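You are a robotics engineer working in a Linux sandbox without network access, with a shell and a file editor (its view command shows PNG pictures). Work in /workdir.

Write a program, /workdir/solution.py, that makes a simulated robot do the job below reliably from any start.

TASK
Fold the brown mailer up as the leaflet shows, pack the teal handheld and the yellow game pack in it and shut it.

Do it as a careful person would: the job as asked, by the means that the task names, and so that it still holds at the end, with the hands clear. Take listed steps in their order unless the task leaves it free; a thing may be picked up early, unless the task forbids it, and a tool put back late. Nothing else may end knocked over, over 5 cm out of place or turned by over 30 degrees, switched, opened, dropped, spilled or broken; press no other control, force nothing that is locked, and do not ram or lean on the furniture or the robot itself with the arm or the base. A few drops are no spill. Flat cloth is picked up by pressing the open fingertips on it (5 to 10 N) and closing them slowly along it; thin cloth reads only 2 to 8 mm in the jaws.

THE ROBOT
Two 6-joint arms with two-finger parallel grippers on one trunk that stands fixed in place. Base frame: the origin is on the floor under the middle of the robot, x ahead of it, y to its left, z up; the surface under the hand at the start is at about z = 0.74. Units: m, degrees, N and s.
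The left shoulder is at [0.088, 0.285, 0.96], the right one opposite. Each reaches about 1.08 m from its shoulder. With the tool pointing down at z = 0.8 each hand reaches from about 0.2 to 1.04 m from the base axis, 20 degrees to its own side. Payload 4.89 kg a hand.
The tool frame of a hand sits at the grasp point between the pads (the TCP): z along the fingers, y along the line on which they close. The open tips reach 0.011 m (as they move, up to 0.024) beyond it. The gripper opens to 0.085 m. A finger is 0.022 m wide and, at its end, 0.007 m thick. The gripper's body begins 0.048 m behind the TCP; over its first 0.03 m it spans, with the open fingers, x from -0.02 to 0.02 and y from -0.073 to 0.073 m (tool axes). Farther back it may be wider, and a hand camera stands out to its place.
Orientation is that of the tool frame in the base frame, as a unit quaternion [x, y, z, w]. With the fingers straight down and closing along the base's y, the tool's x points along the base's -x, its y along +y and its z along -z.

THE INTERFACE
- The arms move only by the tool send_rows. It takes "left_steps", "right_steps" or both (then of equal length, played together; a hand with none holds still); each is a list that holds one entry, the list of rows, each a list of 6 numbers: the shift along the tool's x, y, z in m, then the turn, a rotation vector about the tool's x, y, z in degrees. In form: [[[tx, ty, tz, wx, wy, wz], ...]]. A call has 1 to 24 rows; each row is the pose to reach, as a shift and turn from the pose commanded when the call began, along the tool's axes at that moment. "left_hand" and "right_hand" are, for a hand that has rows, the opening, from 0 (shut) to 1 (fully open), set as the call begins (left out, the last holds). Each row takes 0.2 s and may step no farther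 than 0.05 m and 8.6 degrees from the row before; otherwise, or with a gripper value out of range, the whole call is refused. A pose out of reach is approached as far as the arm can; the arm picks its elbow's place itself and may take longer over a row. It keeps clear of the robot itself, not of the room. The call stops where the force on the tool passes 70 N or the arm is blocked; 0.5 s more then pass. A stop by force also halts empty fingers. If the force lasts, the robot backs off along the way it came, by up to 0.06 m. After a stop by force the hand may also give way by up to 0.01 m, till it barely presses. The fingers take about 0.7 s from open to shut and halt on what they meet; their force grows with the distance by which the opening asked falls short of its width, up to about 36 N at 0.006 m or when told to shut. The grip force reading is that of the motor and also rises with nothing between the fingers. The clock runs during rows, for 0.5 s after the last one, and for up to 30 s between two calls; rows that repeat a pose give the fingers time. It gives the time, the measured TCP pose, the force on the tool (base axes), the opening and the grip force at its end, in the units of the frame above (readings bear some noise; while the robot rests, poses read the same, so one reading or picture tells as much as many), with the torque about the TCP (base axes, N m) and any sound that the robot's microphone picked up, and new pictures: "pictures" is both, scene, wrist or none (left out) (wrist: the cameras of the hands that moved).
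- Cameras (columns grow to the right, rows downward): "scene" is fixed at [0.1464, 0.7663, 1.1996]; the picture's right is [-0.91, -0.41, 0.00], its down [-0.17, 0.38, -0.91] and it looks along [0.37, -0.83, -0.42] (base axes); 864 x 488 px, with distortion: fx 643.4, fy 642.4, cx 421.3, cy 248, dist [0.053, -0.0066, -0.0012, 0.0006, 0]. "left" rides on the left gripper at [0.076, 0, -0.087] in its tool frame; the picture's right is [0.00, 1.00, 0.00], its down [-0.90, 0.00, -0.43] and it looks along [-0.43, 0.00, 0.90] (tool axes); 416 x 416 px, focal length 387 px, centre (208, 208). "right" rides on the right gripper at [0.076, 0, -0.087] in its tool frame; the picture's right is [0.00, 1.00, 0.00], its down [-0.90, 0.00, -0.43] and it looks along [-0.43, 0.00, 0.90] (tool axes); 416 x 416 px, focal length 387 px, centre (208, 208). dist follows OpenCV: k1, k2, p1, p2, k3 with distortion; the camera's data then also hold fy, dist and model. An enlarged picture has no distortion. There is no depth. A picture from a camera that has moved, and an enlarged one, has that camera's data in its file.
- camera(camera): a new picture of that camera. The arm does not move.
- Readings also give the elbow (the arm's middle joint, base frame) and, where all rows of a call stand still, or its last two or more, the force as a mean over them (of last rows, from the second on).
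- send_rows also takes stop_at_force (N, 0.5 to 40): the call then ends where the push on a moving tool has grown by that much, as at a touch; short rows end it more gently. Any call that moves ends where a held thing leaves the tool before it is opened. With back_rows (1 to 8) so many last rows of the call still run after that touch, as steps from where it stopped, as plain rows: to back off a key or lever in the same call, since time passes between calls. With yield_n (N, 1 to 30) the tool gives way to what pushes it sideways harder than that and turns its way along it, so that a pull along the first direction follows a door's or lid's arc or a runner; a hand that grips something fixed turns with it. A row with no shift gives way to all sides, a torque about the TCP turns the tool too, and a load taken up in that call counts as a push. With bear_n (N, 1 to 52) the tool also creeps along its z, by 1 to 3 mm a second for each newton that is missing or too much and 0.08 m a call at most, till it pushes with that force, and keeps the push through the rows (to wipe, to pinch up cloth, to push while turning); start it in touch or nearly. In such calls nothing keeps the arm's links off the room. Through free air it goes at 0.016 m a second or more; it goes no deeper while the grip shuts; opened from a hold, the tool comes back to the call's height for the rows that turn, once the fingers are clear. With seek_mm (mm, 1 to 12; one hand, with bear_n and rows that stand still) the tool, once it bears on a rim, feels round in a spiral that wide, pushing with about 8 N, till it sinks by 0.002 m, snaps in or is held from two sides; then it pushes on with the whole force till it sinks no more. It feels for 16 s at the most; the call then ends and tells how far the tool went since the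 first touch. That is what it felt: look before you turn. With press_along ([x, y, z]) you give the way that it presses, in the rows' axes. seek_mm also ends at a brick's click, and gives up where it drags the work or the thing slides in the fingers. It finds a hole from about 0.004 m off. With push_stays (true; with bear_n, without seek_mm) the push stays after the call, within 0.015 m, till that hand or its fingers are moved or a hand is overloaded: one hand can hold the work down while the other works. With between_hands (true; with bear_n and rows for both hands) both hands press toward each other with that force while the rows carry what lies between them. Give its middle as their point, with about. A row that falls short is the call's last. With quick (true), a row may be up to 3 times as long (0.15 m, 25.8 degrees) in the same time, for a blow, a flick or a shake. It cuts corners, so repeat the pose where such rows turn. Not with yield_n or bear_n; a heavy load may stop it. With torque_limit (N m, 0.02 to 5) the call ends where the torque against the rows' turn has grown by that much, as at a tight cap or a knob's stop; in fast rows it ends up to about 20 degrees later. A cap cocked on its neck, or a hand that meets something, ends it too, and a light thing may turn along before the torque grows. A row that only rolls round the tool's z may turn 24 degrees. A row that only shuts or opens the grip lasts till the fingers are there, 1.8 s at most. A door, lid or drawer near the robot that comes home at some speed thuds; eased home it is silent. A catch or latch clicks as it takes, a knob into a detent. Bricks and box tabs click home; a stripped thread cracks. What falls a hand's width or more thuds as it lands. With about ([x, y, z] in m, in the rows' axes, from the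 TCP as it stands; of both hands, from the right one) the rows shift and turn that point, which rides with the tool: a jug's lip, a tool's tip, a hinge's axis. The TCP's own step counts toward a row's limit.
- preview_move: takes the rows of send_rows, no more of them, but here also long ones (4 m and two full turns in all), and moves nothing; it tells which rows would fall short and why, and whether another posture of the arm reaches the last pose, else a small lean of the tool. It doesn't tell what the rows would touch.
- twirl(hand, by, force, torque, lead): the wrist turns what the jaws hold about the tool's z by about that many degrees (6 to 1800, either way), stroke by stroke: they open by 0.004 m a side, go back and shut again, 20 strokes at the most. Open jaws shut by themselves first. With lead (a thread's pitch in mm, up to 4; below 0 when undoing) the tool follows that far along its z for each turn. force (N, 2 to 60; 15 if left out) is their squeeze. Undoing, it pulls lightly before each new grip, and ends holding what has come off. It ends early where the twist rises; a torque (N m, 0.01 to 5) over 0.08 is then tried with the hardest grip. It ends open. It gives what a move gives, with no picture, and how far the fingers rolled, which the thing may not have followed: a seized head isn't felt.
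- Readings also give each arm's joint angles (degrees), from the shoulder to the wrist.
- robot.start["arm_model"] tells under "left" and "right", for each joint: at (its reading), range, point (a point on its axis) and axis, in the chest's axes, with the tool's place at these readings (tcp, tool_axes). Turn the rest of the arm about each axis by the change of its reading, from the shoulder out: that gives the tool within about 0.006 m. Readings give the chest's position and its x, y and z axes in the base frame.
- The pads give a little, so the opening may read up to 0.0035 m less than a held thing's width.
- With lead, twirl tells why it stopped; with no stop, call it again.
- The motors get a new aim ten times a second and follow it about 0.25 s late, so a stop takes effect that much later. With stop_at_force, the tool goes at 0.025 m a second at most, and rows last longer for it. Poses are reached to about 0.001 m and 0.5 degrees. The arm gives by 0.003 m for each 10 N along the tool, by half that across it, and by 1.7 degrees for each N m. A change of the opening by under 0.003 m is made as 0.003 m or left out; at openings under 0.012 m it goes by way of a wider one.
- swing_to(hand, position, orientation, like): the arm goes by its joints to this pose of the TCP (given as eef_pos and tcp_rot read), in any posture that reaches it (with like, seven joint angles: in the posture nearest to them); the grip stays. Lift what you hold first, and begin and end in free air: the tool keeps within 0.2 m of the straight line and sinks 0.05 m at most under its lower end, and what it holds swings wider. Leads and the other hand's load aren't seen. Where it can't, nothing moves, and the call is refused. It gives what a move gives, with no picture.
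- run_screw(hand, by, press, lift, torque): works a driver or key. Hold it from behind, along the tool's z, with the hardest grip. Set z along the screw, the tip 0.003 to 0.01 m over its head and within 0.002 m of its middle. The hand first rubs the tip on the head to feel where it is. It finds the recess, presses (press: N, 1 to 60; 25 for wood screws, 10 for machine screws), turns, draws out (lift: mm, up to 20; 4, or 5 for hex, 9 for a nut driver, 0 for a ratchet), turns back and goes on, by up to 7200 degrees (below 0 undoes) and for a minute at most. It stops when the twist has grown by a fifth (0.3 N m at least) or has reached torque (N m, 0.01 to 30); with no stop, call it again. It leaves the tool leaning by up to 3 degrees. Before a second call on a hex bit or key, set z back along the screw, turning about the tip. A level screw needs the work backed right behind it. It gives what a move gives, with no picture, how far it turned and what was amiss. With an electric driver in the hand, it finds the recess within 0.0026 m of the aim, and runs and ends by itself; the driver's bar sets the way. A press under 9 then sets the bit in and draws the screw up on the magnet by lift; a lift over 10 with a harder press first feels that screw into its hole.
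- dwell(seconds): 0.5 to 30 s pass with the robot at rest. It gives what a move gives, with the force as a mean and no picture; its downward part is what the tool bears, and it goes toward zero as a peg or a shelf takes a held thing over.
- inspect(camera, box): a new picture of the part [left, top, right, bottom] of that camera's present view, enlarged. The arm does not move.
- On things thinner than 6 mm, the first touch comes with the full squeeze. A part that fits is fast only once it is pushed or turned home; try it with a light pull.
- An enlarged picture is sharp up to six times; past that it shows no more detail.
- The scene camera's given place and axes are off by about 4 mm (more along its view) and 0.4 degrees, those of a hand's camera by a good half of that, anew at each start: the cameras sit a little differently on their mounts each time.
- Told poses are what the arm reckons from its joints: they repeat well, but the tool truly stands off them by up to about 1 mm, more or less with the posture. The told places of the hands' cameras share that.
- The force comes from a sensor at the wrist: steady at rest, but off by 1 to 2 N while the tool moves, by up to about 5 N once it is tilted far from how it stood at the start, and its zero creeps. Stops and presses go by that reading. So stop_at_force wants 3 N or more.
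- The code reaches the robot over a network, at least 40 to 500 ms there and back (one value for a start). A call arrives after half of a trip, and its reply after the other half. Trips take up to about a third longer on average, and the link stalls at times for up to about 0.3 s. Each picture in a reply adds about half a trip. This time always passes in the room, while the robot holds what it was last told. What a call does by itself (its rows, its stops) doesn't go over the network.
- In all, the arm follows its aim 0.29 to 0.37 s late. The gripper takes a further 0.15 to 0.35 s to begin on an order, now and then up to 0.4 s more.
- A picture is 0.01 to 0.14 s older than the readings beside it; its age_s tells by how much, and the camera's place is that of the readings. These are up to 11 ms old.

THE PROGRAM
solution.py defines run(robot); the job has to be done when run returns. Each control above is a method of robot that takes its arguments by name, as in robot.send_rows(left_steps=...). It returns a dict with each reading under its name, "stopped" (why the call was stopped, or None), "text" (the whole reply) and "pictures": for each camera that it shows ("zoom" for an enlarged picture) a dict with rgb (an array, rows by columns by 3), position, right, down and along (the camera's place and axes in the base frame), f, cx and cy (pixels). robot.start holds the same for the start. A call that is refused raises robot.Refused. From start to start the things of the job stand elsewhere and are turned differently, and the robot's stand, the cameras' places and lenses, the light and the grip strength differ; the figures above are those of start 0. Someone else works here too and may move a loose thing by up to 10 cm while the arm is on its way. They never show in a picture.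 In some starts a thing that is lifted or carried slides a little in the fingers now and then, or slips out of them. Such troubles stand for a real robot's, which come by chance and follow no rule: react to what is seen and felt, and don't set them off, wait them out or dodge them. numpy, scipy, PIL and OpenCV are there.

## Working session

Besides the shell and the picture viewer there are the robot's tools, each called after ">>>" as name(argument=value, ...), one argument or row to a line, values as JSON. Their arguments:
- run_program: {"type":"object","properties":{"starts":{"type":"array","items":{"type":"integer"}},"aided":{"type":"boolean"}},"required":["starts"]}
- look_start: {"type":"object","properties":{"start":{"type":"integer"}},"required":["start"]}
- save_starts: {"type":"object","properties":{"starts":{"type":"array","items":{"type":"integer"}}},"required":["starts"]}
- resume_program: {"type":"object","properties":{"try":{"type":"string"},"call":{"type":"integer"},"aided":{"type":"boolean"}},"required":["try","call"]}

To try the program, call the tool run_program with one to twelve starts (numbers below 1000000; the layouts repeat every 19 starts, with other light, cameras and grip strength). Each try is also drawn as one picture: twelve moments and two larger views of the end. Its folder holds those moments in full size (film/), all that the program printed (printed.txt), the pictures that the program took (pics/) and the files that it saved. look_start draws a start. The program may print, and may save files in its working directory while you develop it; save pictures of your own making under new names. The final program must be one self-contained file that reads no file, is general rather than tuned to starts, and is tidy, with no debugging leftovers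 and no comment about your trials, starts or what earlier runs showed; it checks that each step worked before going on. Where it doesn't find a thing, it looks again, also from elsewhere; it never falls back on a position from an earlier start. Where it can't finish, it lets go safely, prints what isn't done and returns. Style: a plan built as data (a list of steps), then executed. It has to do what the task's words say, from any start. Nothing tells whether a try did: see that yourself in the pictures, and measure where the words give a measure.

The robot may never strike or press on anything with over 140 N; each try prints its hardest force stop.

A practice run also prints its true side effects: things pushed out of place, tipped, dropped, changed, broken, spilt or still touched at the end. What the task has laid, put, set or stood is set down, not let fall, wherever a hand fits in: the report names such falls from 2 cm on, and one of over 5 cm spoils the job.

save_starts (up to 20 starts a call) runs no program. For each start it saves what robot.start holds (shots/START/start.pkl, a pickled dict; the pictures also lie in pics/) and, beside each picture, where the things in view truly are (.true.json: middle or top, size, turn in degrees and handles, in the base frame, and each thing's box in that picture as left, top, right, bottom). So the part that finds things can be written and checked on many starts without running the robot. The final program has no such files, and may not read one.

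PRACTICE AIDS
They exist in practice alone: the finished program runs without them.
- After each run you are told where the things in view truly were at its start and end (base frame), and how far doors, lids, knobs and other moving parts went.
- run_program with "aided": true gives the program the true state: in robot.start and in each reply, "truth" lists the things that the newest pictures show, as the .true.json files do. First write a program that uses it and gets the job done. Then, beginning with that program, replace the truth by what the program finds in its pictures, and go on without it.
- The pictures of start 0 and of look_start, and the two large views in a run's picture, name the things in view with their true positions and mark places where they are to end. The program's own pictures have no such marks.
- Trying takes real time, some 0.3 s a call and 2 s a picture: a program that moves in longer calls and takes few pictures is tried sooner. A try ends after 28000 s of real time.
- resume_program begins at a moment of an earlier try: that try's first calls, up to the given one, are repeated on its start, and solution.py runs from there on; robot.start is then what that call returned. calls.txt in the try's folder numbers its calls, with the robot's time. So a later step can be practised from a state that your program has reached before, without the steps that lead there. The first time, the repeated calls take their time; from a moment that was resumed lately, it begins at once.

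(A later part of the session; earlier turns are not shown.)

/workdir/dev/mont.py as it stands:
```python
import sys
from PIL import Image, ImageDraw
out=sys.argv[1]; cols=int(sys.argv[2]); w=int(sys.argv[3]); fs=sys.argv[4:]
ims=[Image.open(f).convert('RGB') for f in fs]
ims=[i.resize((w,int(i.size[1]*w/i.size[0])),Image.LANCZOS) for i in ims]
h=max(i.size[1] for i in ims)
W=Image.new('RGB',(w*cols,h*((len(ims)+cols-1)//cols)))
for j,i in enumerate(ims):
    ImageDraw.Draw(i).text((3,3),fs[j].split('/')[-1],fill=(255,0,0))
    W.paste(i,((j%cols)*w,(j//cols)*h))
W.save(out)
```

View /workdir/tmp/v.png

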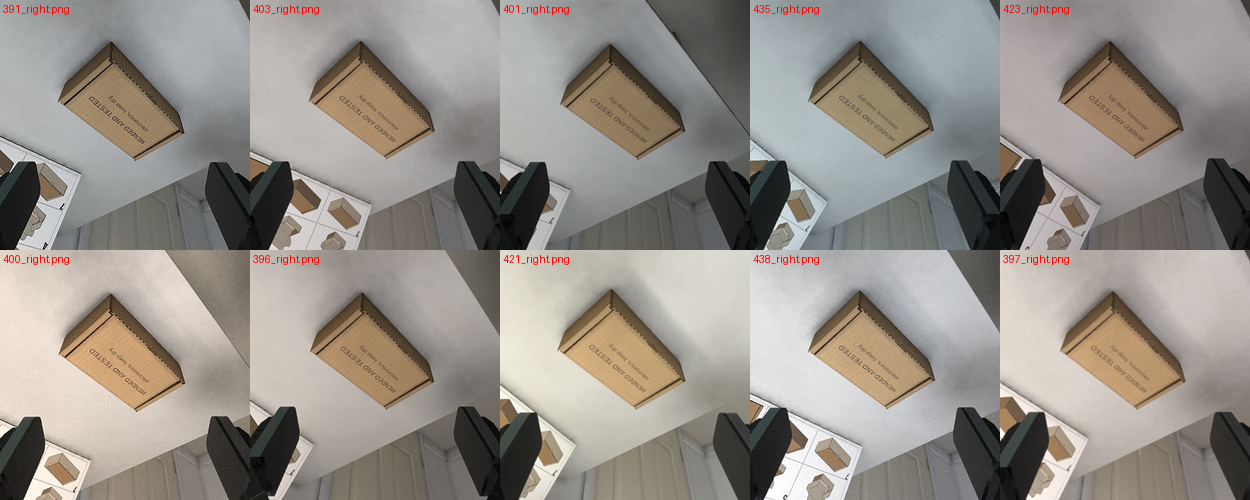

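>>> run_program(
  starts=[110,111,112,113,114,115,116,117,118],
)

```text
start 110: the program ran to its end; ended at 722 s after 370 calls; force stops 0; side effects: none; picture: runs/072_start110/film.png
truly, at the start (base frame, m): brown mailer middle [0.354, -0.089, 0.741], turned -82.0 degrees; teal handheld middle [0.531, -0.297, 0.749], turned 35.0 degrees; brown mailer inside top [0.358, -0.089, 0.743], turned -82.0 degrees; yellow game pack middle [0.556, 0.158, 0.748], turned 111.0 degrees; brown mailer left lid wing middle [0.51, 0.039, 0.741], turned to 0.0 degrees (shut 90.0, open 0.0); brown mailer left back ear middle [0.422, 0.038, 0.741], turned to 0.0 degrees (shut 90.0, open 0.0); brown mailer tuck flap middle [0.603, -0.056, 0.741], turned to -0.0 degrees (shut 90.0, open 0.0); brown mailer lid middle [0.523, -0.067, 0.741], turned to -0.0 degrees (shut 90.0, open 0.0); yellow cloth middle [0.54, -0.464, 0.756], its own corners [[0.515, -0.395, 0.741], [0.464, -0.478, 0.741], [0.594, -0.583, 0.741], [0.634, -0.405, 0.741]], 34% lying open; brown mailer right back ear middle [0.453, -0.194, 0.741], turned to 0.0 degrees (shut 90.0, open 0.0); brown mailer right inner wall middle [0.379, -0.278, 0.741], turned to 0.0 degrees (shut 90.0, open 0.0); brown mailer right lid wing middle [0.538, -0.172, 0.741], turned to 0.0 degrees (shut 90.0, open 0.0); brown mailer right wall top middle [0.375, -0.246, 0.741], turned to 0.0 degrees (shut 90.0, open 0.0); brown mailer right outer wall middle [0.371, -0.214, 0.741], turned to -0.0 degrees (shut 90.0, open 0.0); brown mailer back wall middle [0.439, -0.078, 0.741], turned to -0.0 degrees (shut 90.0, open 0.0); brown mailer left wall top middle [0.333, 0.068, 0.741], turned to 0.0 degrees (shut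 90.0, open 0.0)
truly, at the end (base frame, m): brown mailer middle [0.415, -0.033, 0.741], turned -90.0 degrees; teal handheld middle [0.443, -0.032, 0.752], turned 90.0 degrees; brown mailer inside top [0.419, -0.033, 0.743], turned -90.0 degrees; yellow game pack middle [0.39, -0.018, 0.751], turned 89.0 degrees; brown mailer right wall top middle [0.414, -0.126, 0.8], turned to 92.5 degrees (shut 90.0, open 0.0); brown mailer left wall top middle [0.416, 0.06, 0.8], turned to 93.1 degrees (shut 90.0, open 0.0); brown mailer right front ear middle [0.382, -0.125, 0.77], turned to 89.5 degrees (shut 90.0, open 0.0); brown mailer right lid wing middle [0.415, -0.116, 0.777], turned to 95.0 degrees (shut 90.0, open 0.0); brown mailer left lid wing middle [0.416, 0.05, 0.777], turned to 95.0 degrees (shut 90.0, open 0.0); brown mailer lid middle [0.415, -0.033, 0.798], turned to 91.2 degrees (shut 90.0, open 0.0); brown mailer right outer wall middle [0.414, -0.129, 0.771], turned to 89.5 degrees (shut 90.0, open 0.0); brown mailer right inner wall middle [0.414, -0.122, 0.771], turned to 86.8 degrees (shut 90.0, open 0.0); brown mailer left outer wall middle [0.416, 0.063, 0.771], turned to 89.5 degrees (shut 90.0, open 0.0); brown mailer left inner wall middle [0.416, 0.056, 0.771], turned to 86.2 degrees (shut 90.0, open 0.0); brown mailer front wall middle [0.358, -0.033, 0.771], turned to 89.2 degrees (shut 90.0, open 0.0); brown mailer tuck flap middle [0.361, -0.033, 0.77], turned to 88.4 degrees (shut 90.0, open 0.0)
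truly, parts that move: brown mailer left lid wing turns from 90 (shut) to 0 (open) degrees: 0 at the start, 0 to 165.3 on the way, 95 at the end; brown mailer left back ear turns from 90 (shut) to 0 (open) degrees: 0 at the start, -59.4 to 156.7 on the way, 90.2 at the end; brown mailer tuck flap turns from 90 (shut) to 0 (open) degrees: -0 at the start, -14 to 118.6 on the way, 88.4 at the end; brown mailer lid turns from 90 (shut) to 0 (open) degrees: -0 at the start, -55.3 to 91.2 on the way, 91.2 at the end; brown mailer right back ear turns from 90 (shut) to 0 (open) degrees: 0 at the start, -59.4 to 149.7 on the way, 89.5 at the end; brown mailer right inner wall turns from 90 (shut) to 0 (open) degrees: 0 at the start, 0 to 130.7 on the way, 86.8 at the end; brown mailer right lid wing turns from 90 (shut) to 0 (open) degrees: 0 at the start, 0 to 165.7 on the way, 95 at the end; brown mailer right wall top turns from 90 (shut) to 0 (open) degrees: 0 at the start, -0.6 to 94.7 on the way, 92.5 at the end
Trying to lift the lid's edge: something lies where the finger has to go
The mailer is folded, packed and shut.

start 111: the program ran to its end; ended at 859 s after 388 calls; force stops 0; side effects: none; picture: runs/072_start111/film.png
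truly, at the start (base frame, m): brown mailer middle [0.39, 0.014, 0.741], turned -111.0 degrees; teal handheld middle [0.642, -0.223, 0.749], turned -103.0 degrees; brown mailer inside top [0.393, 0.012, 0.743], turned -111.0 degrees; yellow game pack middle [0.634, 0.092, 0.748], turned 155.0 degrees; yellow cloth middle [0.59, -0.463, 0.756], its own corners [[0.565, -0.395, 0.741], [0.514, -0.478, 0.741], [0.644, -0.583, 0.741], [0.684, -0.405, 0.741]], 34% lying open; brown mailer left inner wall middle [0.46, 0.191, 0.741], turned to 0.0 degrees (shut 90.0, open 0.0); brown mailer left back ear middle [0.511, 0.092, 0.741], turned to 0.0 degrees (shut 90.0, open 0.0); brown mailer left wall top middle [0.448, 0.161, 0.741], turned to 0.0 degrees (shut 90.0, open 0.0); brown mailer left lid wing middle [0.588, 0.05, 0.741], turned to 0.0 degrees (shut 90.0, open 0.0); brown mailer left outer wall middle [0.436, 0.13, 0.741], turned to -0.0 degrees (shut 90.0, open 0.0); brown mailer right lid wing middle [0.51, -0.148, 0.741], turned to 0.0 degrees (shut 90.0, open 0.0); mailer leaflet middle [0.86, -0.021, 0.873], turned -109.0 degrees; brown mailer tuck flap middle [0.623, -0.078, 0.741], turned to -0.0 degrees (shut 90.0, open 0.0); brown mailer left front ear middle [0.354, 0.154, 0.741], turned to -0.0 degrees (shut 90.0, open 0.0)
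truly, at the end (base frame, m): brown mailer middle [0.42, 0.012, 0.741], turned -90.0 degrees; teal handheld middle [0.448, 0.013, 0.752], turned -90.0 degrees; brown mailer inside top [0.424, 0.012, 0.743], turned -90.0 degrees; yellow game pack middle [0.396, 0.026, 0.751], turned -90.0 degrees; brown mailer right wall top middle [0.42, -0.081, 0.8], turned to 92.5 degrees (shut 90.0, open 0.0); brown mailer left wall top middle [0.419, 0.105, 0.8], turned to 93.2 degrees (shut 90.0, open 0.0); brown mailer right front ear middle [0.388, -0.081, 0.77], turned to 89.5 degrees (shut 90.0, open 0.0); brown mailer right lid wing middle [0.421, -0.07, 0.777], turned to 96.1 degrees (shut 90.0, open 0.0); brown mailer left lid wing middle [0.42, 0.095, 0.777], turned to 93.2 degrees (shut 90.0, open 0.0); brown mailer lid middle [0.42, 0.012, 0.798], turned to 91.3 degrees (shut 90.0, open 0.0); brown mailer right outer wall middle [0.42, -0.084, 0.771], turned to 89.5 degrees (shut 90.0, open 0.0); brown mailer left outer wall middle [0.419, 0.108, 0.771], turned to 89.5 degrees (shut 90.0, open 0.0); brown mailer right inner wall middle [0.42, -0.077, 0.771], turned to 86.8 degrees (shut 90.0, open 0.0); brown mailer left inner wall middle [0.419, 0.101, 0.771], turned to 86.1 degrees (shut 90.0, open 0.0); brown mailer front wall middle [0.363, 0.012, 0.771], turned to 89.3 degrees (shut 90.0, open 0.0); brown mailer tuck flap middle [0.366, 0.012, 0.77], turned to 88.3 degrees (shut 90.0, open 0.0)
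truly, parts that move: brown mailer left inner wall turns from 90 (shut) to 0 (open) degrees: 0 at the start, 0 to 139 on the way, 86.1 at the end; brown mailer left back ear turns from 90 (shut) to 0 (open) degrees: 0 at the start, -50.8 to 157.3 on the way, 90.1 at the end; brown mailer left wall top turns from 90 (shut) to 0 (open) degrees: 0 at the start, -0.1 to 95 on the way, 93.2 at the end; brown mailer left lid wing turns from 90 (shut) to 0 (open) degrees: 0 at the start, 0 to 161.7 on the way, 93.2 at the end; brown mailer left outer wall turns from 90 (shut) to 0 (open) degrees: -0 at the start, -0 to 90.5 on the way, 89.5 at the end; brown mailer right lid wing turns from 90 (shut) to 0 (open) degrees: 0 at the start, 0 to 168.3 on the way, 96.1 at the end; brown mailer tuck flap turns from 90 (shut) to 0 (open) degrees: -0 at the start, -14.2 to 119.7 on the way, 88.3 at the end; brown mailer left front ear turns from 90 (shut) to 0 (open) degrees: -0 at the start, -42.3 to 155.6 on the way, 89.5 at the end
Trying to lift the front wall: the crease 'front' rests at only 5 degrees
The mailer is folded, packed and shut.

start 112: the program ran to its end; ended at 769 s after 364 calls; force stops 0; side effects: none; picture: runs/072_start112/film.png
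truly, at the start (base frame, m): brown mailer middle [0.313, -0.005, 0.741], turned -93.0 degrees; teal handheld middle [0.516, -0.277, 0.749], turned 110.0 degrees; brown mailer inside top [0.317, -0.005, 0.743], turned -93.0 degrees; yellow game pack middle [0.424, 0.194, 0.748], turned -64.0 degrees; mailer leaflet middle [0.715, -0.158, 0.873], turned -92.0 degrees; brown mailer left lid wing middle [0.489, 0.092, 0.741], turned to 0.0 degrees (shut 90.0, open 0.0); brown mailer left back ear middle [0.403, 0.108, 0.741], turned to 0.0 degrees (shut 90.0, open 0.0); brown mailer right lid wing middle [0.478, -0.12, 0.741], turned to 0.0 degrees (shut 90.0, open 0.0); brown mailer lid middle [0.483, -0.014, 0.741], turned to -0.0 degrees (shut 90.0, open 0.0); brown mailer tuck flap middle [0.563, -0.018, 0.741], turned to -0.0 degrees (shut 90.0, open 0.0); brown mailer left inner wall middle [0.323, 0.185, 0.741], turned to 0.0 degrees (shut 90.0, open 0.0); brown mailer left wall top middle [0.321, 0.153, 0.741], turned to 0.0 degrees (shut 90.0, open 0.0); brown mailer left outer wall middle [0.319, 0.12, 0.741], turned to -0.0 degrees (shut 90.0, open 0.0); yellow cloth middle [0.54, -0.464, 0.756], its own corners [[0.515, -0.395, 0.741], [0.464, -0.478, 0.741], [0.594, -0.583, 0.741], [0.634, -0.405, 0.741]], 34% lying open; brown mailer right back ear middle [0.391, -0.127, 0.741], turned to 0.0 degrees (shut 90.0, open 0.0); brown mailer back wall middle [0.399, -0.01, 0.741], turned to -0.0 degrees (shut 90.0, open 0.0)
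truly, at the end (base frame, m): brown mailer middle [0.384, 0.0, 0.741], turned -90.0 degrees; teal handheld middle [0.413, 0.001, 0.752], turned 90.0 degrees; brown mailer inside top [0.388, 0.0, 0.743], turned -90.0 degrees; yellow game pack middle [0.359, 0.016, 0.751], turned -90.0 degrees; brown mailer right wall top middle [0.384, -0.093, 0.8], turned to 92.3 degrees (shut 90.0, open 0.0); brown mailer left wall top middle [0.384, 0.093, 0.8], turned to 93.1 degrees (shut 90.0, open 0.0); brown mailer right front ear middle [0.353, -0.093, 0.77], turned to 89.5 degrees (shut 90.0, open 0.0); brown mailer right lid wing middle [0.385, -0.082, 0.777], turned to 95.4 degrees (shut 90.0, open 0.0); brown mailer left lid wing middle [0.384, 0.083, 0.777], turned to 94.8 degrees (shut 90.0, open 0.0); brown mailer lid middle [0.384, 0.0, 0.798], turned to 91.3 degrees (shut 90.0, open 0.0); brown mailer right outer wall middle [0.384, -0.096, 0.771], turned to 89.5 degrees (shut 90.0, open 0.0); brown mailer right inner wall middle [0.384, -0.089, 0.771], turned to 87.0 degrees (shut 90.0, open 0.0); brown mailer left outer wall middle [0.384, 0.096, 0.771], turned to 89.5 degrees (shut 90.0, open 0.0); brown mailer left inner wall middle [0.384, 0.089, 0.771], turned to 86.2 degrees (shut 90.0, open 0.0); brown mailer front wall middle [0.327, 0.0, 0.771], turned to 89.3 degrees (shut 90.0, open 0.0); brown mailer tuck flap middle [0.33, 0.0, 0.77], turned to 88.2 degrees (shut 90.0, open 0.0)
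truly, parts that move: brown mailer left lid wing turns from 90 (shut) to 0 (open) degrees: 0 at the start, 0 to 165.8 on the way, 94.8 at the end; brown mailer left back ear turns from 90 (shut) to 0 (open) degrees: 0 at the start, -53.3 to 156.4 on the way, 90.3 at the end; brown mailer right lid wing turns from 90 (shut) to 0 (open) degrees: 0 at the start, 0 to 166 on the way, 95.4 at the end; brown mailer lid turns from 90 (shut) to 0 (open) degrees: -0 at the start, -57.2 to 91.3 on the way, 91.3 at the end; brown mailer tuck flap turns from 90 (shut) to 0 (open) degrees: -0 at the start, -16.2 to 115.9 on the way, 88.2 at the end; brown mailer left inner wall turns from 90 (shut) to 0 (open) degrees: 0 at the start, 0 to 139.7 on the way, 86.2 at the end; brown mailer left wall top turns from 90 (shut) to 0 (open) degrees: 0 at the start, 0 to 94.9 on the way, 93.1 at the end; brown mailer left outer wall turns from 90 (shut) to 0 (open) degrees: -0 at the start, -0 to 90.5 on the way, 89.5 at the end
The mailer is folded, packed and shut.

start 113: the program ran to its end; ended at 748 s after 376 calls; force stops 0; side effects: none; picture: runs/072_start113/film.png
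truly, at the start (base frame, m): brown mailer middle [0.35, -0.087, 0.741], turned -87.0 degrees; teal handheld middle [0.605, -0.336, 0.749], turned -22.0 degrees; brown mailer inside top [0.354, -0.087, 0.743], turned -87.0 degrees; yellow game pack middle [0.676, 0.059, 0.748], turned 57.0 degrees; brown mailer right lid wing middle [0.527, -0.183, 0.741], turned to 0.0 degrees (shut 90.0, open 0.0); brown mailer left lid wing middle [0.515, 0.029, 0.741], turned to 0.0 degrees (shut 90.0, open 0.0); brown mailer right back ear middle [0.441, -0.199, 0.741], turned to 0.0 degrees (shut 90.0, open 0.0); yellow cloth middle [0.59, -0.513, 0.756], its own corners [[0.565, -0.445, 0.741], [0.514, -0.528, 0.741], [0.644, -0.633, 0.741], [0.684, -0.455, 0.741]], 34% lying open; brown mailer right inner wall middle [0.361, -0.278, 0.741], turned to 0.0 degrees (shut 90.0, open 0.0); brown mailer left back ear middle [0.427, 0.035, 0.741], turned to 0.0 degrees (shut 90.0, open 0.0); brown mailer right wall top middle [0.359, -0.245, 0.741], turned to 0.0 degrees (shut 90.0, open 0.0); brown mailer tuck flap middle [0.601, -0.072, 0.741], turned to -0.0 degrees (shut 90.0, open 0.0); brown mailer lid middle [0.52, -0.077, 0.741], turned to -0.0 degrees (shut 90.0, open 0.0); brown mailer right outer wall middle [0.357, -0.212, 0.741], turned to -0.0 degrees (shut 90.0, open 0.0); brown mailer back wall middle [0.436, -0.082, 0.741], turned to -0.0 degrees (shut 90.0, open 0.0); brown mailer left outer wall middle [0.342, 0.038, 0.741], turned to -0.0 degrees (shut 90.0, open 0.0)
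truly, at the end (base frame, m): brown mailer middle [0.417, -0.031, 0.741], turned -89.0 degrees; teal handheld middle [0.446, -0.03, 0.752], turned 91.0 degrees; brown mailer inside top [0.421, -0.03, 0.743], turned -89.0 degrees; yellow game pack middle [0.393, -0.015, 0.751], turned 90.0 degrees; brown mailer left wall top middle [0.416, 0.062, 0.8], turned to 92.9 degrees (shut 90.0, open 0.0); brown mailer right wall top middle [0.419, -0.123, 0.8], turned to 92.4 degrees (shut 90.0, open 0.0); brown mailer right front ear middle [0.387, -0.124, 0.77], turned to 89.5 degrees (shut 90.0, open 0.0); brown mailer left lid wing middle [0.416, 0.053, 0.777], turned to 93.7 degrees (shut 90.0, open 0.0); brown mailer right lid wing middle [0.419, -0.112, 0.777], turned to 99.0 degrees (shut 90.0, open 0.0); brown mailer lid middle [0.418, -0.031, 0.798], turned to 91.2 degrees (shut 90.0, open 0.0); brown mailer left outer wall middle [0.416, 0.065, 0.771], turned to 89.5 degrees (shut 90.0, open 0.0); brown mailer left inner wall middle [0.416, 0.058, 0.771], turned to 86.4 degrees (shut 90.0, open 0.0); brown mailer right outer wall middle [0.419, -0.127, 0.771], turned to 89.5 degrees (shut 90.0, open 0.0); brown mailer right inner wall middle [0.419, -0.119, 0.771], turned to 86.9 degrees (shut 90.0, open 0.0); brown mailer front wall middle [0.36, -0.031, 0.771], turned to 89.2 degrees (shut 90.0, open 0.0); brown mailer tuck flap middle [0.363, -0.031, 0.77], turned to 88.3 degrees (shut 90.0, open 0.0)
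truly, parts that move: brown mailer right lid wing turns from 90 (shut) to 0 (open) degrees: 0 at the start, -0.1 to 171.8 on the way, 99 at the end; brown mailer left lid wing turns from 90 (shut) to 0 (open) degrees: 0 at the start, 0 to 163.1 on the way, 93.7 at the end; brown mailer right back ear turns from 90 (shut) to 0 (open) degrees: 0 at the start, -53.4 to 151.7 on the way, 89.5 at the end; brown mailer right inner wall turns from 90 (shut) to 0 (open) degrees: 0 at the start, 0 to 133.5 on the way, 86.9 at the end; brown mailer left back ear turns from 90 (shut) to 0 (open) degrees: 0 at the start, -53.4 to 156.1 on the way, 89.5 at the end; brown mailer right wall top turns from 90 (shut) to 0 (open) degrees: 0 at the start, -0.5 to 94.4 on the way, 92.4 at the end; brown mailer tuck flap turns from 90 (shut) to 0 (open) degrees: -0 at the start, -13.9 to 116.2 on the way, 88.3 at the end; brown mailer lid turns from 90 (shut) to 0 (open) degrees: -0 at the start, -55.8 to 91.2 on the way, 91.2 at the end
Trying to lift the front wall: the crease 'front' rests at only 3 degrees
The mailer is folded, packed and shut.

start 114: the program ran to its end; ended at 813 s after 384 calls; force stops 0; side effects: none; picture: runs/072_start114/film.png
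truly, at the start (base frame, m): brown mailer middle [0.431, 0.077, 0.741], turned -95.0 degrees; teal handheld middle [0.582, -0.201, 0.749], turned -124.0 degrees; brown mailer inside top [0.435, 0.077, 0.743], turned -95.0 degrees; yellow game pack middle [0.631, 0.272, 0.748], turned 87.0 degrees; brown mailer right back ear middle [0.505, -0.048, 0.741], turned to 0.0 degrees (shut 90.0, open 0.0); brown mailer right lid wing middle [0.592, -0.044, 0.741], turned to 0.0 degrees (shut 90.0, open 0.0); brown mailer left lid wing middle [0.611, 0.167, 0.741], turned to 0.0 degrees (shut 90.0, open 0.0); brown mailer right inner wall middle [0.414, -0.113, 0.741], turned to 0.0 degrees (shut 90.0, open 0.0); brown mailer right wall top middle [0.417, -0.081, 0.741], turned to 0.0 degrees (shut 90.0, open 0.0); brown mailer right outer wall middle [0.42, -0.048, 0.741], turned to -0.0 degrees (shut 90.0, open 0.0); brown mailer left back ear middle [0.526, 0.186, 0.741], turned to 0.0 degrees (shut 90.0, open 0.0); brown mailer lid middle [0.601, 0.062, 0.741], turned to -0.0 degrees (shut 90.0, open 0.0); brown mailer back wall middle [0.517, 0.069, 0.741], turned to -0.0 degrees (shut 90.0, open 0.0); brown mailer left inner wall middle [0.448, 0.267, 0.741], turned to 0.0 degrees (shut 90.0, open 0.0); brown mailer left wall top middle [0.445, 0.235, 0.741], turned to 0.0 degrees (shut 90.0, open 0.0); brown mailer tuck flap middle [0.681, 0.054, 0.741], turned to -0.0 degrees (shut 90.0, open 0.0)
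truly, at the end (base frame, m): brown mailer middle [0.451, 0.031, 0.741], turned -91.0 degrees; teal handheld middle [0.48, 0.031, 0.752], turned -91.0 degrees; brown mailer inside top [0.455, 0.031, 0.743], turned -91.0 degrees; yellow game pack middle [0.428, 0.044, 0.751], turned 89.0 degrees; brown mailer right wall top middle [0.45, -0.062, 0.801], turned to 88.4 degrees (shut 90.0, open 0.0); brown mailer left wall top middle [0.452, 0.124, 0.8], turned to 91.0 degrees (shut 90.0, open 0.0); brown mailer right front ear middle [0.418, -0.061, 0.77], turned to 89.5 degrees (shut 90.0, open 0.0); brown mailer right lid wing middle [0.451, -0.051, 0.777], turned to 96.4 degrees (shut 90.0, open 0.0); brown mailer left lid wing middle [0.453, 0.113, 0.777], turned to 96.1 degrees (shut 90.0, open 0.0); brown mailer lid middle [0.452, 0.031, 0.798], turned to 91.2 degrees (shut 90.0, open 0.0); brown mailer right outer wall middle [0.45, -0.065, 0.771], turned to 89.5 degrees (shut 90.0, open 0.0); brown mailer right inner wall middle [0.45, -0.058, 0.772], turned to 90.9 degrees (shut 90.0, open 0.0); brown mailer left outer wall middle [0.452, 0.127, 0.771], turned to 89.5 degrees (shut 90.0, open 0.0); brown mailer left inner wall middle [0.452, 0.12, 0.771], turned to 88.3 degrees (shut 90.0, open 0.0); brown mailer front wall middle [0.394, 0.032, 0.771], turned to 89.2 degrees (shut 90.0, open 0.0); brown mailer tuck flap middle [0.397, 0.032, 0.77], turned to 88.3 degrees (shut 90.0, open 0.0)
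truly, parts that move: brown mailer right back ear turns from 90 (shut) to 0 (open) degrees: 0 at the start, -52.8 to 152 on the way, 89.5 at the end; brown mailer right lid wing turns from 90 (shut) to 0 (open) degrees: 0 at the start, 0 to 166.9 on the way, 96.4 at the end; brown mailer left lid wing turns from 90 (shut) to 0 (open) degrees: 0 at the start, 0 to 166.5 on the way, 96.1 at the end; brown mailer right inner wall turns from 90 (shut) to 0 (open) degrees: 0 at the start, 0 to 132.2 on the way, 90.9 at the end; brown mailer right wall top turns from 90 (shut) to 0 (open) degrees: 0 at the start, -0.5 to 91 on the way, 88.4 at the end; brown mailer right outer wall turns from 90 (shut) to 0 (open) degrees: -0 at the start, -0.1 to 90.4 on the way, 89.5 at the end; brown mailer left back ear turns from 90 (shut) to 0 (open) degrees: 0 at the start, -52.8 to 157.1 on the way, 89.5 at the end; brown mailer lid turns from 90 (shut) to 0 (open) degrees: -0 at the start, -55.2 to 91.2 on the way, 91.2 at the end
Trying to pack the handheld: stopped in row 4 (right hand): the held thing left the tool; the commanded pose is now the measured one
The mailer is folded, packed and shut.

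start 115: the program ran to its end; ended at 863 s after 378 calls; force stops 0; side effects: none; picture: runs/072_start115/film.png
truly, at the start (base frame, m): brown mailer middle [0.389, -0.003, 0.741], turned -91.0 degrees; teal handheld middle [0.534, -0.268, 0.749], turned 2.0 degrees; brown mailer inside top [0.393, -0.003, 0.743], turned -91.0 degrees; yellow game pack middle [0.528, 0.221, 0.748], turned 165.0 degrees; brown mailer left back ear middle [0.476, 0.113, 0.741], turned to 0.0 degrees (shut 90.0, open 0.0); brown mailer left lid wing middle [0.562, 0.099, 0.741], turned to 0.0 degrees (shut 90.0, open 0.0); brown mailer left inner wall middle [0.393, 0.188, 0.741], turned to 0.0 degrees (shut 90.0, open 0.0); brown mailer left wall top middle [0.393, 0.156, 0.741], turned to 0.0 degrees (shut 90.0, open 0.0); brown mailer left outer wall middle [0.392, 0.123, 0.741], turned to -0.0 degrees (shut 90.0, open 0.0); brown mailer back wall middle [0.475, -0.005, 0.741], turned to -0.0 degrees (shut 90.0, open 0.0); brown mailer lid middle [0.559, -0.007, 0.741], turned to -0.0 degrees (shut 90.0, open 0.0); brown mailer left front ear middle [0.307, 0.117, 0.741], turned to -0.0 degrees (shut 90.0, open 0.0); yellow cloth middle [0.54, -0.413, 0.756], its own corners [[0.515, -0.345, 0.741], [0.464, -0.428, 0.741], [0.594, -0.533, 0.741], [0.634, -0.355, 0.741]], 34% lying open; brown mailer tuck flap middle [0.64, -0.009, 0.741], turned to -0.0 degrees (shut 90.0, open 0.0); brown mailer front wall middle [0.303, 0.0, 0.741], turned to 0.0 degrees (shut 90.0, open 0.0); brown mailer right lid wing middle [0.557, -0.113, 0.741], turned to 0.0 degrees (shut 90.0, open 0.0)
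truly, at the end (base frame, m): brown mailer middle [0.418, -0.001, 0.741], turned -89.0 degrees; teal handheld middle [0.446, 0.001, 0.752], turned 91.0 degrees; brown mailer inside top [0.422, -0.001, 0.743], turned -89.0 degrees; yellow game pack middle [0.395, 0.013, 0.751], turned -89.0 degrees; brown mailer right wall top middle [0.419, -0.093, 0.801], turned to 89.2 degrees (shut 90.0, open 0.0); brown mailer left wall top middle [0.416, 0.092, 0.801], turned to 90.2 degrees (shut 90.0, open 0.0); brown mailer right front ear middle [0.387, -0.094, 0.77], turned to 89.5 degrees (shut 90.0, open 0.0); brown mailer right lid wing middle [0.42, -0.082, 0.777], turned to 97.9 degrees (shut 90.0, open 0.0); brown mailer left lid wing middle [0.417, 0.082, 0.777], turned to 95.9 degrees (shut 90.0, open 0.0); brown mailer lid middle [0.418, -0.001, 0.798], turned to 91.4 degrees (shut 90.0, open 0.0); brown mailer right outer wall middle [0.419, -0.097, 0.771], turned to 89.5 degrees (shut 90.0, open 0.0); brown mailer right inner wall middle [0.419, -0.09, 0.772], turned to 90.1 degrees (shut 90.0, open 0.0); brown mailer left outer wall middle [0.416, 0.095, 0.771], turned to 89.5 degrees (shut 90.0, open 0.0); brown mailer left inner wall middle [0.417, 0.088, 0.771], turned to 89.1 degrees (shut 90.0, open 0.0); brown mailer front wall middle [0.361, -0.002, 0.771], turned to 89.4 degrees (shut 90.0, open 0.0); brown mailer tuck flap middle [0.364, -0.002, 0.77], turned to 88.2 degrees (shut 90.0, open 0.0)
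truly, parts that move: brown mailer left back ear turns from 90 (shut) to 0 (open) degrees: 0 at the start, -52.2 to 156.4 on the way, 89.5 at the end; brown mailer left lid wing turns from 90 (shut) to 0 (open) degrees: 0 at the start, 0 to 165.2 on the way, 95.9 at the end; brown mailer left inner wall turns from 90 (shut) to 0 (open) degrees: 0 at the start, 0 to 140 on the way, 89.1 at the end; brown mailer left wall top turns from 90 (shut) to 0 (open) degrees: 0 at the start, -0.1 to 94.8 on the way, 90.2 at the end; brown mailer left outer wall turns from 90 (shut) to 0 (open) degrees: -0 at the start, -0 to 90.5 on the way, 89.5 at the end; brown mailer back wall turns from 90 (shut) to 0 (open) degrees: -0 at the start, -0 to 153.1 on the way, 91 at the end; brown mailer lid turns from 90 (shut) to 0 (open) degrees: -0 at the start, -56.7 to 91.4 on the way, 91.4 at the end; brown mailer left front ear turns from 90 (shut) to 0 (open) degrees: -0 at the start, -44.9 to 155.1 on the way, 89.5 at the end
Trying to lift the lid's edge: the crease 'lid' rests at only -1 degrees
The mailer is folded, packed and shut.

start 116: the program ran to its end; ended at 805 s after 379 calls; force stops 0; side effects: none; picture: runs/072_start116/film.png
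truly, at the start (base frame, m): brown mailer middle [0.509, -0.121, 0.741], turned 131.0 degrees; teal handheld middle [0.65, -0.34, 0.749], turned 50.0 degrees; brown mailer inside top [0.506, -0.123, 0.743], turned 131.0 degrees; yellow game pack middle [0.494, 0.152, 0.748], turned -14.0 degrees; brown mailer right front ear middle [0.496, 0.024, 0.741], turned to -0.0 degrees (shut 90.0, open 0.0); brown mailer front wall middle [0.573, -0.064, 0.741], turned to 0.0 degrees (shut 90.0, open 0.0); brown mailer left lid wing middle [0.449, -0.313, 0.741], turned to 0.0 degrees (shut 90.0, open 0.0); brown mailer left back ear middle [0.522, -0.265, 0.741], turned to 0.0 degrees (shut 90.0, open 0.0); mailer leaflet middle [0.917, -0.034, 0.873], turned -102.0 degrees; brown mailer left front ear middle [0.65, -0.154, 0.741], turned to -0.0 degrees (shut 90.0, open 0.0); brown mailer right outer wall middle [0.426, -0.026, 0.741], turned to -0.0 degrees (shut 90.0, open 0.0); yellow cloth middle [0.64, -0.513, 0.756], its own corners [[0.615, -0.445, 0.741], [0.564, -0.528, 0.741], [0.694, -0.633, 0.741], [0.734, -0.455, 0.741]], 34% lying open; brown mailer lid middle [0.38, -0.232, 0.741], turned to -0.0 degrees (shut 90.0, open 0.0); brown mailer right wall top middle [0.405, -0.001, 0.741], turned to 0.0 degrees (shut 90.0, open 0.0); brown mailer tuck flap middle [0.319, -0.285, 0.741], turned to -0.0 degrees (shut 90.0, open 0.0); brown mailer left inner wall middle [0.634, -0.265, 0.741], turned to 0.0 degrees (shut 90.0, open 0.0)
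truly, at the end (base frame, m): brown mailer middle [0.485, -0.033, 0.741], turned -89.0 degrees; teal handheld middle [0.513, -0.031, 0.752], turned 91.0 degrees; brown mailer inside top [0.489, -0.033, 0.743], turned -89.0 degrees; yellow game pack middle [0.462, -0.017, 0.751], turned 91.0 degrees; brown mailer left wall top middle [0.483, 0.06, 0.8], turned to 92.8 degrees (shut 90.0, open 0.0); brown mailer right wall top middle [0.486, -0.125, 0.8], turned to 91.8 degrees (shut 90.0, open 0.0); brown mailer right front ear middle [0.454, -0.126, 0.77], turned to 89.5 degrees (shut 90.0, open 0.0); brown mailer left lid wing middle [0.484, 0.051, 0.777], turned to 92.6 degrees (shut 90.0, open 0.0); brown mailer right lid wing middle [0.487, -0.115, 0.777], turned to 95.4 degrees (shut 90.0, open 0.0); brown mailer lid middle [0.485, -0.033, 0.798], turned to 91.5 degrees (shut 90.0, open 0.0); brown mailer left outer wall middle [0.483, 0.063, 0.771], turned to 89.5 degrees (shut 90.0, open 0.0); brown mailer left inner wall middle [0.483, 0.056, 0.771], turned to 86.5 degrees (shut 90.0, open 0.0); brown mailer right outer wall middle [0.486, -0.129, 0.771], turned to 89.5 degrees (shut 90.0, open 0.0); brown mailer right inner wall middle [0.486, -0.122, 0.771], turned to 87.5 degrees (shut 90.0, open 0.0); brown mailer front wall middle [0.428, -0.034, 0.771], turned to 89.3 degrees (shut 90.0, open 0.0); brown mailer tuck flap middle [0.431, -0.034, 0.77], turned to 88.1 degrees (shut 90.0, open 0.0)
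truly, parts that move: brown mailer right front ear turns from 90 (shut) to 0 (open) degrees: -0 at the start, -42.4 to 150 on the way, 89.5 at the end; brown mailer front wall turns from 90 (shut) to 0 (open) degrees: 0 at the start, 0 to 150.4 on the way, 89.3 at the end; brown mailer left lid wing turns from 90 (shut) to 0 (open) degrees: 0 at the start, 0 to 161.2 on the way, 92.6 at the end; brown mailer left back ear turns from 90 (shut) to 0 (open) degrees: 0 at the start, -49.4 to 157 on the way, 89.5 at the end; brown mailer left front ear turns from 90 (shut) to 0 (open) degrees: -0 at the start, -42.4 to 154 on the way, 89.5 at the end; brown mailer right outer wall turns from 90 (shut) to 0 (open) degrees: -0 at the start, -0 to 90.4 on the way, 89.5 at the end; brown mailer lid turns from 90 (shut) to 0 (open) degrees: -0 at the start, -56.1 to 91.5 on the way, 91.5 at the end; brown mailer right wall top turns from 90 (shut) to 0 (open) degrees: 0 at the start, -0.6 to 94.3 on the way, 91.8 at the end
The mailer is folded, packed and shut.

start 117: the program ran to its end; ended at 764 s after 377 calls; force stops 0; side effects: none; picture: runs/072_start117/film.png
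truly, at the start (base frame, m): brown mailer middle [0.399, 0.02, 0.741], turned -106.0 degrees; teal handheld middle [0.588, -0.244, 0.749], turned -22.0 degrees; brown mailer inside top [0.403, 0.019, 0.743], turned -106.0 degrees; yellow game pack middle [0.699, 0.081, 0.748], turned -114.0 degrees; yellow cloth middle [0.64, -0.413, 0.756], its own corners [[0.615, -0.345, 0.741], [0.564, -0.428, 0.741], [0.694, -0.533, 0.741], [0.734, -0.355, 0.741]], 34% lying open; brown mailer right lid wing middle [0.534, -0.129, 0.741], turned to 0.0 degrees (shut 90.0, open 0.0); brown mailer right back ear middle [0.447, -0.116, 0.741], turned to 0.0 degrees (shut 90.0, open 0.0); brown mailer tuck flap middle [0.64, -0.05, 0.741], turned to -0.0 degrees (shut 90.0, open 0.0); brown mailer left lid wing middle [0.593, 0.074, 0.741], turned to 0.0 degrees (shut 90.0, open 0.0); brown mailer lid middle [0.562, -0.027, 0.741], turned to -0.0 degrees (shut 90.0, open 0.0); mailer leaflet middle [0.913, 0.073, 0.873], turned -85.0 degrees; brown mailer left back ear middle [0.513, 0.109, 0.741], turned to 0.0 degrees (shut 90.0, open 0.0); brown mailer right inner wall middle [0.346, -0.163, 0.741], turned to 0.0 degrees (shut 90.0, open 0.0); brown mailer left inner wall middle [0.452, 0.203, 0.741], turned to 0.0 degrees (shut 90.0, open 0.0); brown mailer right wall top middle [0.355, -0.132, 0.741], turned to 0.0 degrees (shut 90.0, open 0.0); brown mailer left wall top middle [0.443, 0.172, 0.741], turned to 0.0 degrees (shut 90.0, open 0.0)
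truly, at the end (base frame, m): brown mailer middle [0.419, 0.019, 0.741], turned -89.0 degrees; teal handheld middle [0.447, 0.019, 0.752], turned 91.0 degrees; brown mailer inside top [0.423, 0.019, 0.743], turned -89.0 degrees; yellow game pack middle [0.395, 0.033, 0.751], turned -89.0 degrees; brown mailer right wall top middle [0.42, -0.073, 0.8], turned to 91.0 degrees (shut 90.0, open 0.0); brown mailer left wall top middle [0.418, 0.112, 0.8], turned to 93.2 degrees (shut 90.0, open 0.0); brown mailer right front ear middle [0.388, -0.074, 0.77], turned to 89.5 degrees (shut 90.0, open 0.0); brown mailer right lid wing middle [0.42, -0.063, 0.777], turned to 95.8 degrees (shut 90.0, open 0.0); brown mailer left lid wing middle [0.418, 0.101, 0.777], turned to 96.2 degrees (shut 90.0, open 0.0); brown mailer lid middle [0.419, 0.019, 0.798], turned to 91.3 degrees (shut 90.0, open 0.0); brown mailer right outer wall middle [0.42, -0.077, 0.771], turned to 89.5 degrees (shut 90.0, open 0.0); brown mailer right inner wall middle [0.42, -0.07, 0.771], turned to 88.3 degrees (shut 90.0, open 0.0); brown mailer left outer wall middle [0.418, 0.115, 0.771], turned to 89.5 degrees (shut 90.0, open 0.0); brown mailer left inner wall middle [0.418, 0.108, 0.771], turned to 86.1 degrees (shut 90.0, open 0.0); brown mailer front wall middle [0.362, 0.019, 0.771], turned to 89.3 degrees (shut 90.0, open 0.0); brown mailer tuck flap middle [0.365, 0.019, 0.77], turned to 88.3 degrees (shut 90.0, open 0.0)
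truly, parts that move: brown mailer right lid wing turns from 90 (shut) to 0 (open) degrees: 0 at the start, 0 to 168.9 on the way, 95.8 at the end; brown mailer right back ear turns from 90 (shut) to 0 (open) degrees: 0 at the start, -55.5 to 150.9 on the way, 89.5 at the end; brown mailer tuck flap turns from 90 (shut) to 0 (open) degrees: -0 at the start, -13.3 to 119 on the way, 88.3 at the end; brown mailer left lid wing turns from 90 (shut) to 0 (open) degrees: 0 at the start, 0 to 167.6 on the way, 96.2 at the end; brown mailer lid turns from 90 (shut) to 0 (open) degrees: -0 at the start, -55.6 to 91.3 on the way, 91.3 at the end; brown mailer left back ear turns from 90 (shut) to 0 (open) degrees: 0 at the start, -55.5 to 157.7 on the way, 89.5 at the end; brown mailer right inner wall turns from 90 (shut) to 0 (open) degrees: 0 at the start, 0 to 133.7 on the way, 88.3 at the end; brown mailer left inner wall turns from 90 (shut) to 0 (open) degrees: 0 at the start, 0 to 140.2 on the way, 86.1 at the end
The mailer is folded, packed and shut.

start 118: the program ran to its end; ended at 794 s after 373 calls; force stops 0; side effects: none; picture: runs/072_start118/film.png
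truly, at the start (base frame, m): brown mailer middle [0.49, 0.09, 0.741], turned -96.0 degrees; teal handheld middle [0.609, -0.185, 0.749], turned 32.0 degrees; brown mailer inside top [0.494, 0.089, 0.743], turned -96.0 degrees; yellow game pack middle [0.657, 0.271, 0.748], turned -140.0 degrees; brown mailer right inner wall middle [0.469, -0.1, 0.741], turned to 0.0 degrees (shut 90.0, open 0.0); brown mailer right wall top middle [0.473, -0.068, 0.741], turned to 0.0 degrees (shut 90.0, open 0.0); brown mailer right back ear middle [0.561, -0.036, 0.741], turned to 0.0 degrees (shut 90.0, open 0.0); brown mailer right outer wall middle [0.476, -0.035, 0.741], turned to -0.0 degrees (shut 90.0, open 0.0); brown mailer right lid wing middle [0.649, -0.034, 0.741], turned to 0.0 degrees (shut 90.0, open 0.0); brown mailer left back ear middle [0.586, 0.197, 0.741], turned to 0.0 degrees (shut 90.0, open 0.0); brown mailer left lid wing middle [0.671, 0.177, 0.741], turned to 0.0 degrees (shut 90.0, open 0.0); brown mailer left inner wall middle [0.51, 0.279, 0.741], turned to 0.0 degrees (shut 90.0, open 0.0); brown mailer right front ear middle [0.393, -0.018, 0.741], turned to -0.0 degrees (shut 90.0, open 0.0); brown mailer left wall top middle [0.507, 0.247, 0.741], turned to 0.0 degrees (shut 90.0, open 0.0); brown mailer left outer wall middle [0.503, 0.215, 0.741], turned to -0.0 degrees (shut 90.0, open 0.0); yellow cloth middle [0.69, -0.364, 0.756], its own corners [[0.665, -0.295, 0.741], [0.614, -0.378, 0.741], [0.744, -0.483, 0.741], [0.784, -0.305, 0.741]], 34% lying open
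truly, at the end (base frame, m): brown mailer middle [0.5, 0.032, 0.741], turned -90.0 degrees; teal handheld middle [0.528, 0.031, 0.752], turned 90.0 degrees; brown mailer inside top [0.504, 0.032, 0.743], turned -90.0 degrees; yellow game pack middle [0.475, 0.047, 0.751], turned -90.0 degrees; brown mailer right wall top middle [0.499, -0.061, 0.8], turned to 92.1 degrees (shut 90.0, open 0.0); brown mailer left wall top middle [0.5, 0.124, 0.8], turned to 92.9 degrees (shut 90.0, open 0.0); brown mailer right front ear middle [0.468, -0.061, 0.77], turned to 89.5 degrees (shut 90.0, open 0.0); brown mailer left front ear middle [0.468, 0.124, 0.77], turned to 89.5 degrees (shut 90.0, open 0.0); brown mailer right lid wing middle [0.5, -0.05, 0.777], turned to 96.5 degrees (shut 90.0, open 0.0); brown mailer left lid wing middle [0.5, 0.114, 0.777], turned to 95.5 degrees (shut 90.0, open 0.0); brown mailer lid middle [0.5, 0.032, 0.798], turned to 91.2 degrees (shut 90.0, open 0.0); brown mailer right outer wall middle [0.499, -0.064, 0.771], turned to 89.5 degrees (shut 90.0, open 0.0); brown mailer right inner wall middle [0.499, -0.057, 0.771], turned to 87.2 degrees (shut 90.0, open 0.0); brown mailer left outer wall middle [0.5, 0.128, 0.771], turned to 89.5 degrees (shut 90.0, open 0.0); brown mailer left inner wall middle [0.5, 0.121, 0.771], turned to 86.4 degrees (shut 90.0, open 0.0); brown mailer front wall middle [0.443, 0.032, 0.771], turned to 89.2 degrees (shut 90.0, open 0.0)
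truly, parts that move: brown mailer right inner wall turns from 90 (shut) to 0 (open) degrees: 0 at the start, 0 to 131.2 on the way, 87.2 at the end; brown mailer right wall top turns from 90 (shut) to 0 (open) degrees: 0 at the start, -0.5 to 94.3 on the way, 92.1 at the end; brown mailer right back ear turns from 90 (shut) to 0 (open) degrees: 0 at the start, -60 to 150.2 on the way, 89.5 at the end; brown mailer right outer wall turns from 90 (shut) to 0 (open) degrees: -0 at the start, -0.1 to 90.5 on the way, 89.5 at the end; brown mailer right lid wing turns from 90 (shut) to 0 (open) degrees: 0 at the start, 0 to 167.8 on the way, 96.5 at the end; brown mailer left back ear turns from 90 (shut) to 0 (open) degrees: 0 at the start, -60 to 156.1 on the way, 90 at the end; brown mailer left lid wing turns from 90 (shut) to 0 (open) degrees: 0 at the start, 0 to 165.5 on the way, 95.5 at the end; brown mailer left inner wall turns from 90 (shut) to 0 (open) degrees: 0 at the start, 0 to 140.1 on the way, 86.4 at the end
The mailer is folded, packed and shut.
```

```bash
cd /workdir; grep -n "left the tool" runs/072_start114/calls.txt | cut -c1-200; head -3 runs/072_start114/calls.txt | cut -c1-200; tail -75 runs/072_start114/calls.txt | cut -c1-110 | head -12; ls runs/072_start114/pics/*.png | tail -24 | xargs -n1 basename | tr '\n' ' '; python3 dev/mont.py tmp/v.png 6 210 $(ls runs/072_start114/pics/*.png | tail -18)
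```

```text
1 0.1 s camera
2 3.3 s send_rows
3 3.5 s camera
310 663.5 s send_rows
311 663.7 s camera
312 665.6 s send_rows
313 670.0 s send_rows
314 672.5 s send_rows
315 674.1 s send_rows
316 678.4 s send_rows
317 682.1 s send_rows
318 684.1 s send_rows
319 685.7 s send_rows
320 687.2 s send_rows
321 688.8 s send_rows
287_right.png 292_right.png 299_right.png 310_right.png 314_right.png 317_right.png 321_right.png 339_left.png 341_left.png 343_left.png 346_left.png 349_right.png 352_right.png 355_right.png 359_right.png 370_right.png 378_right.png 384_left.png 387_left.png 390_left.png 402_left.png 408_right.png 411_right.png 434_right.png 
```

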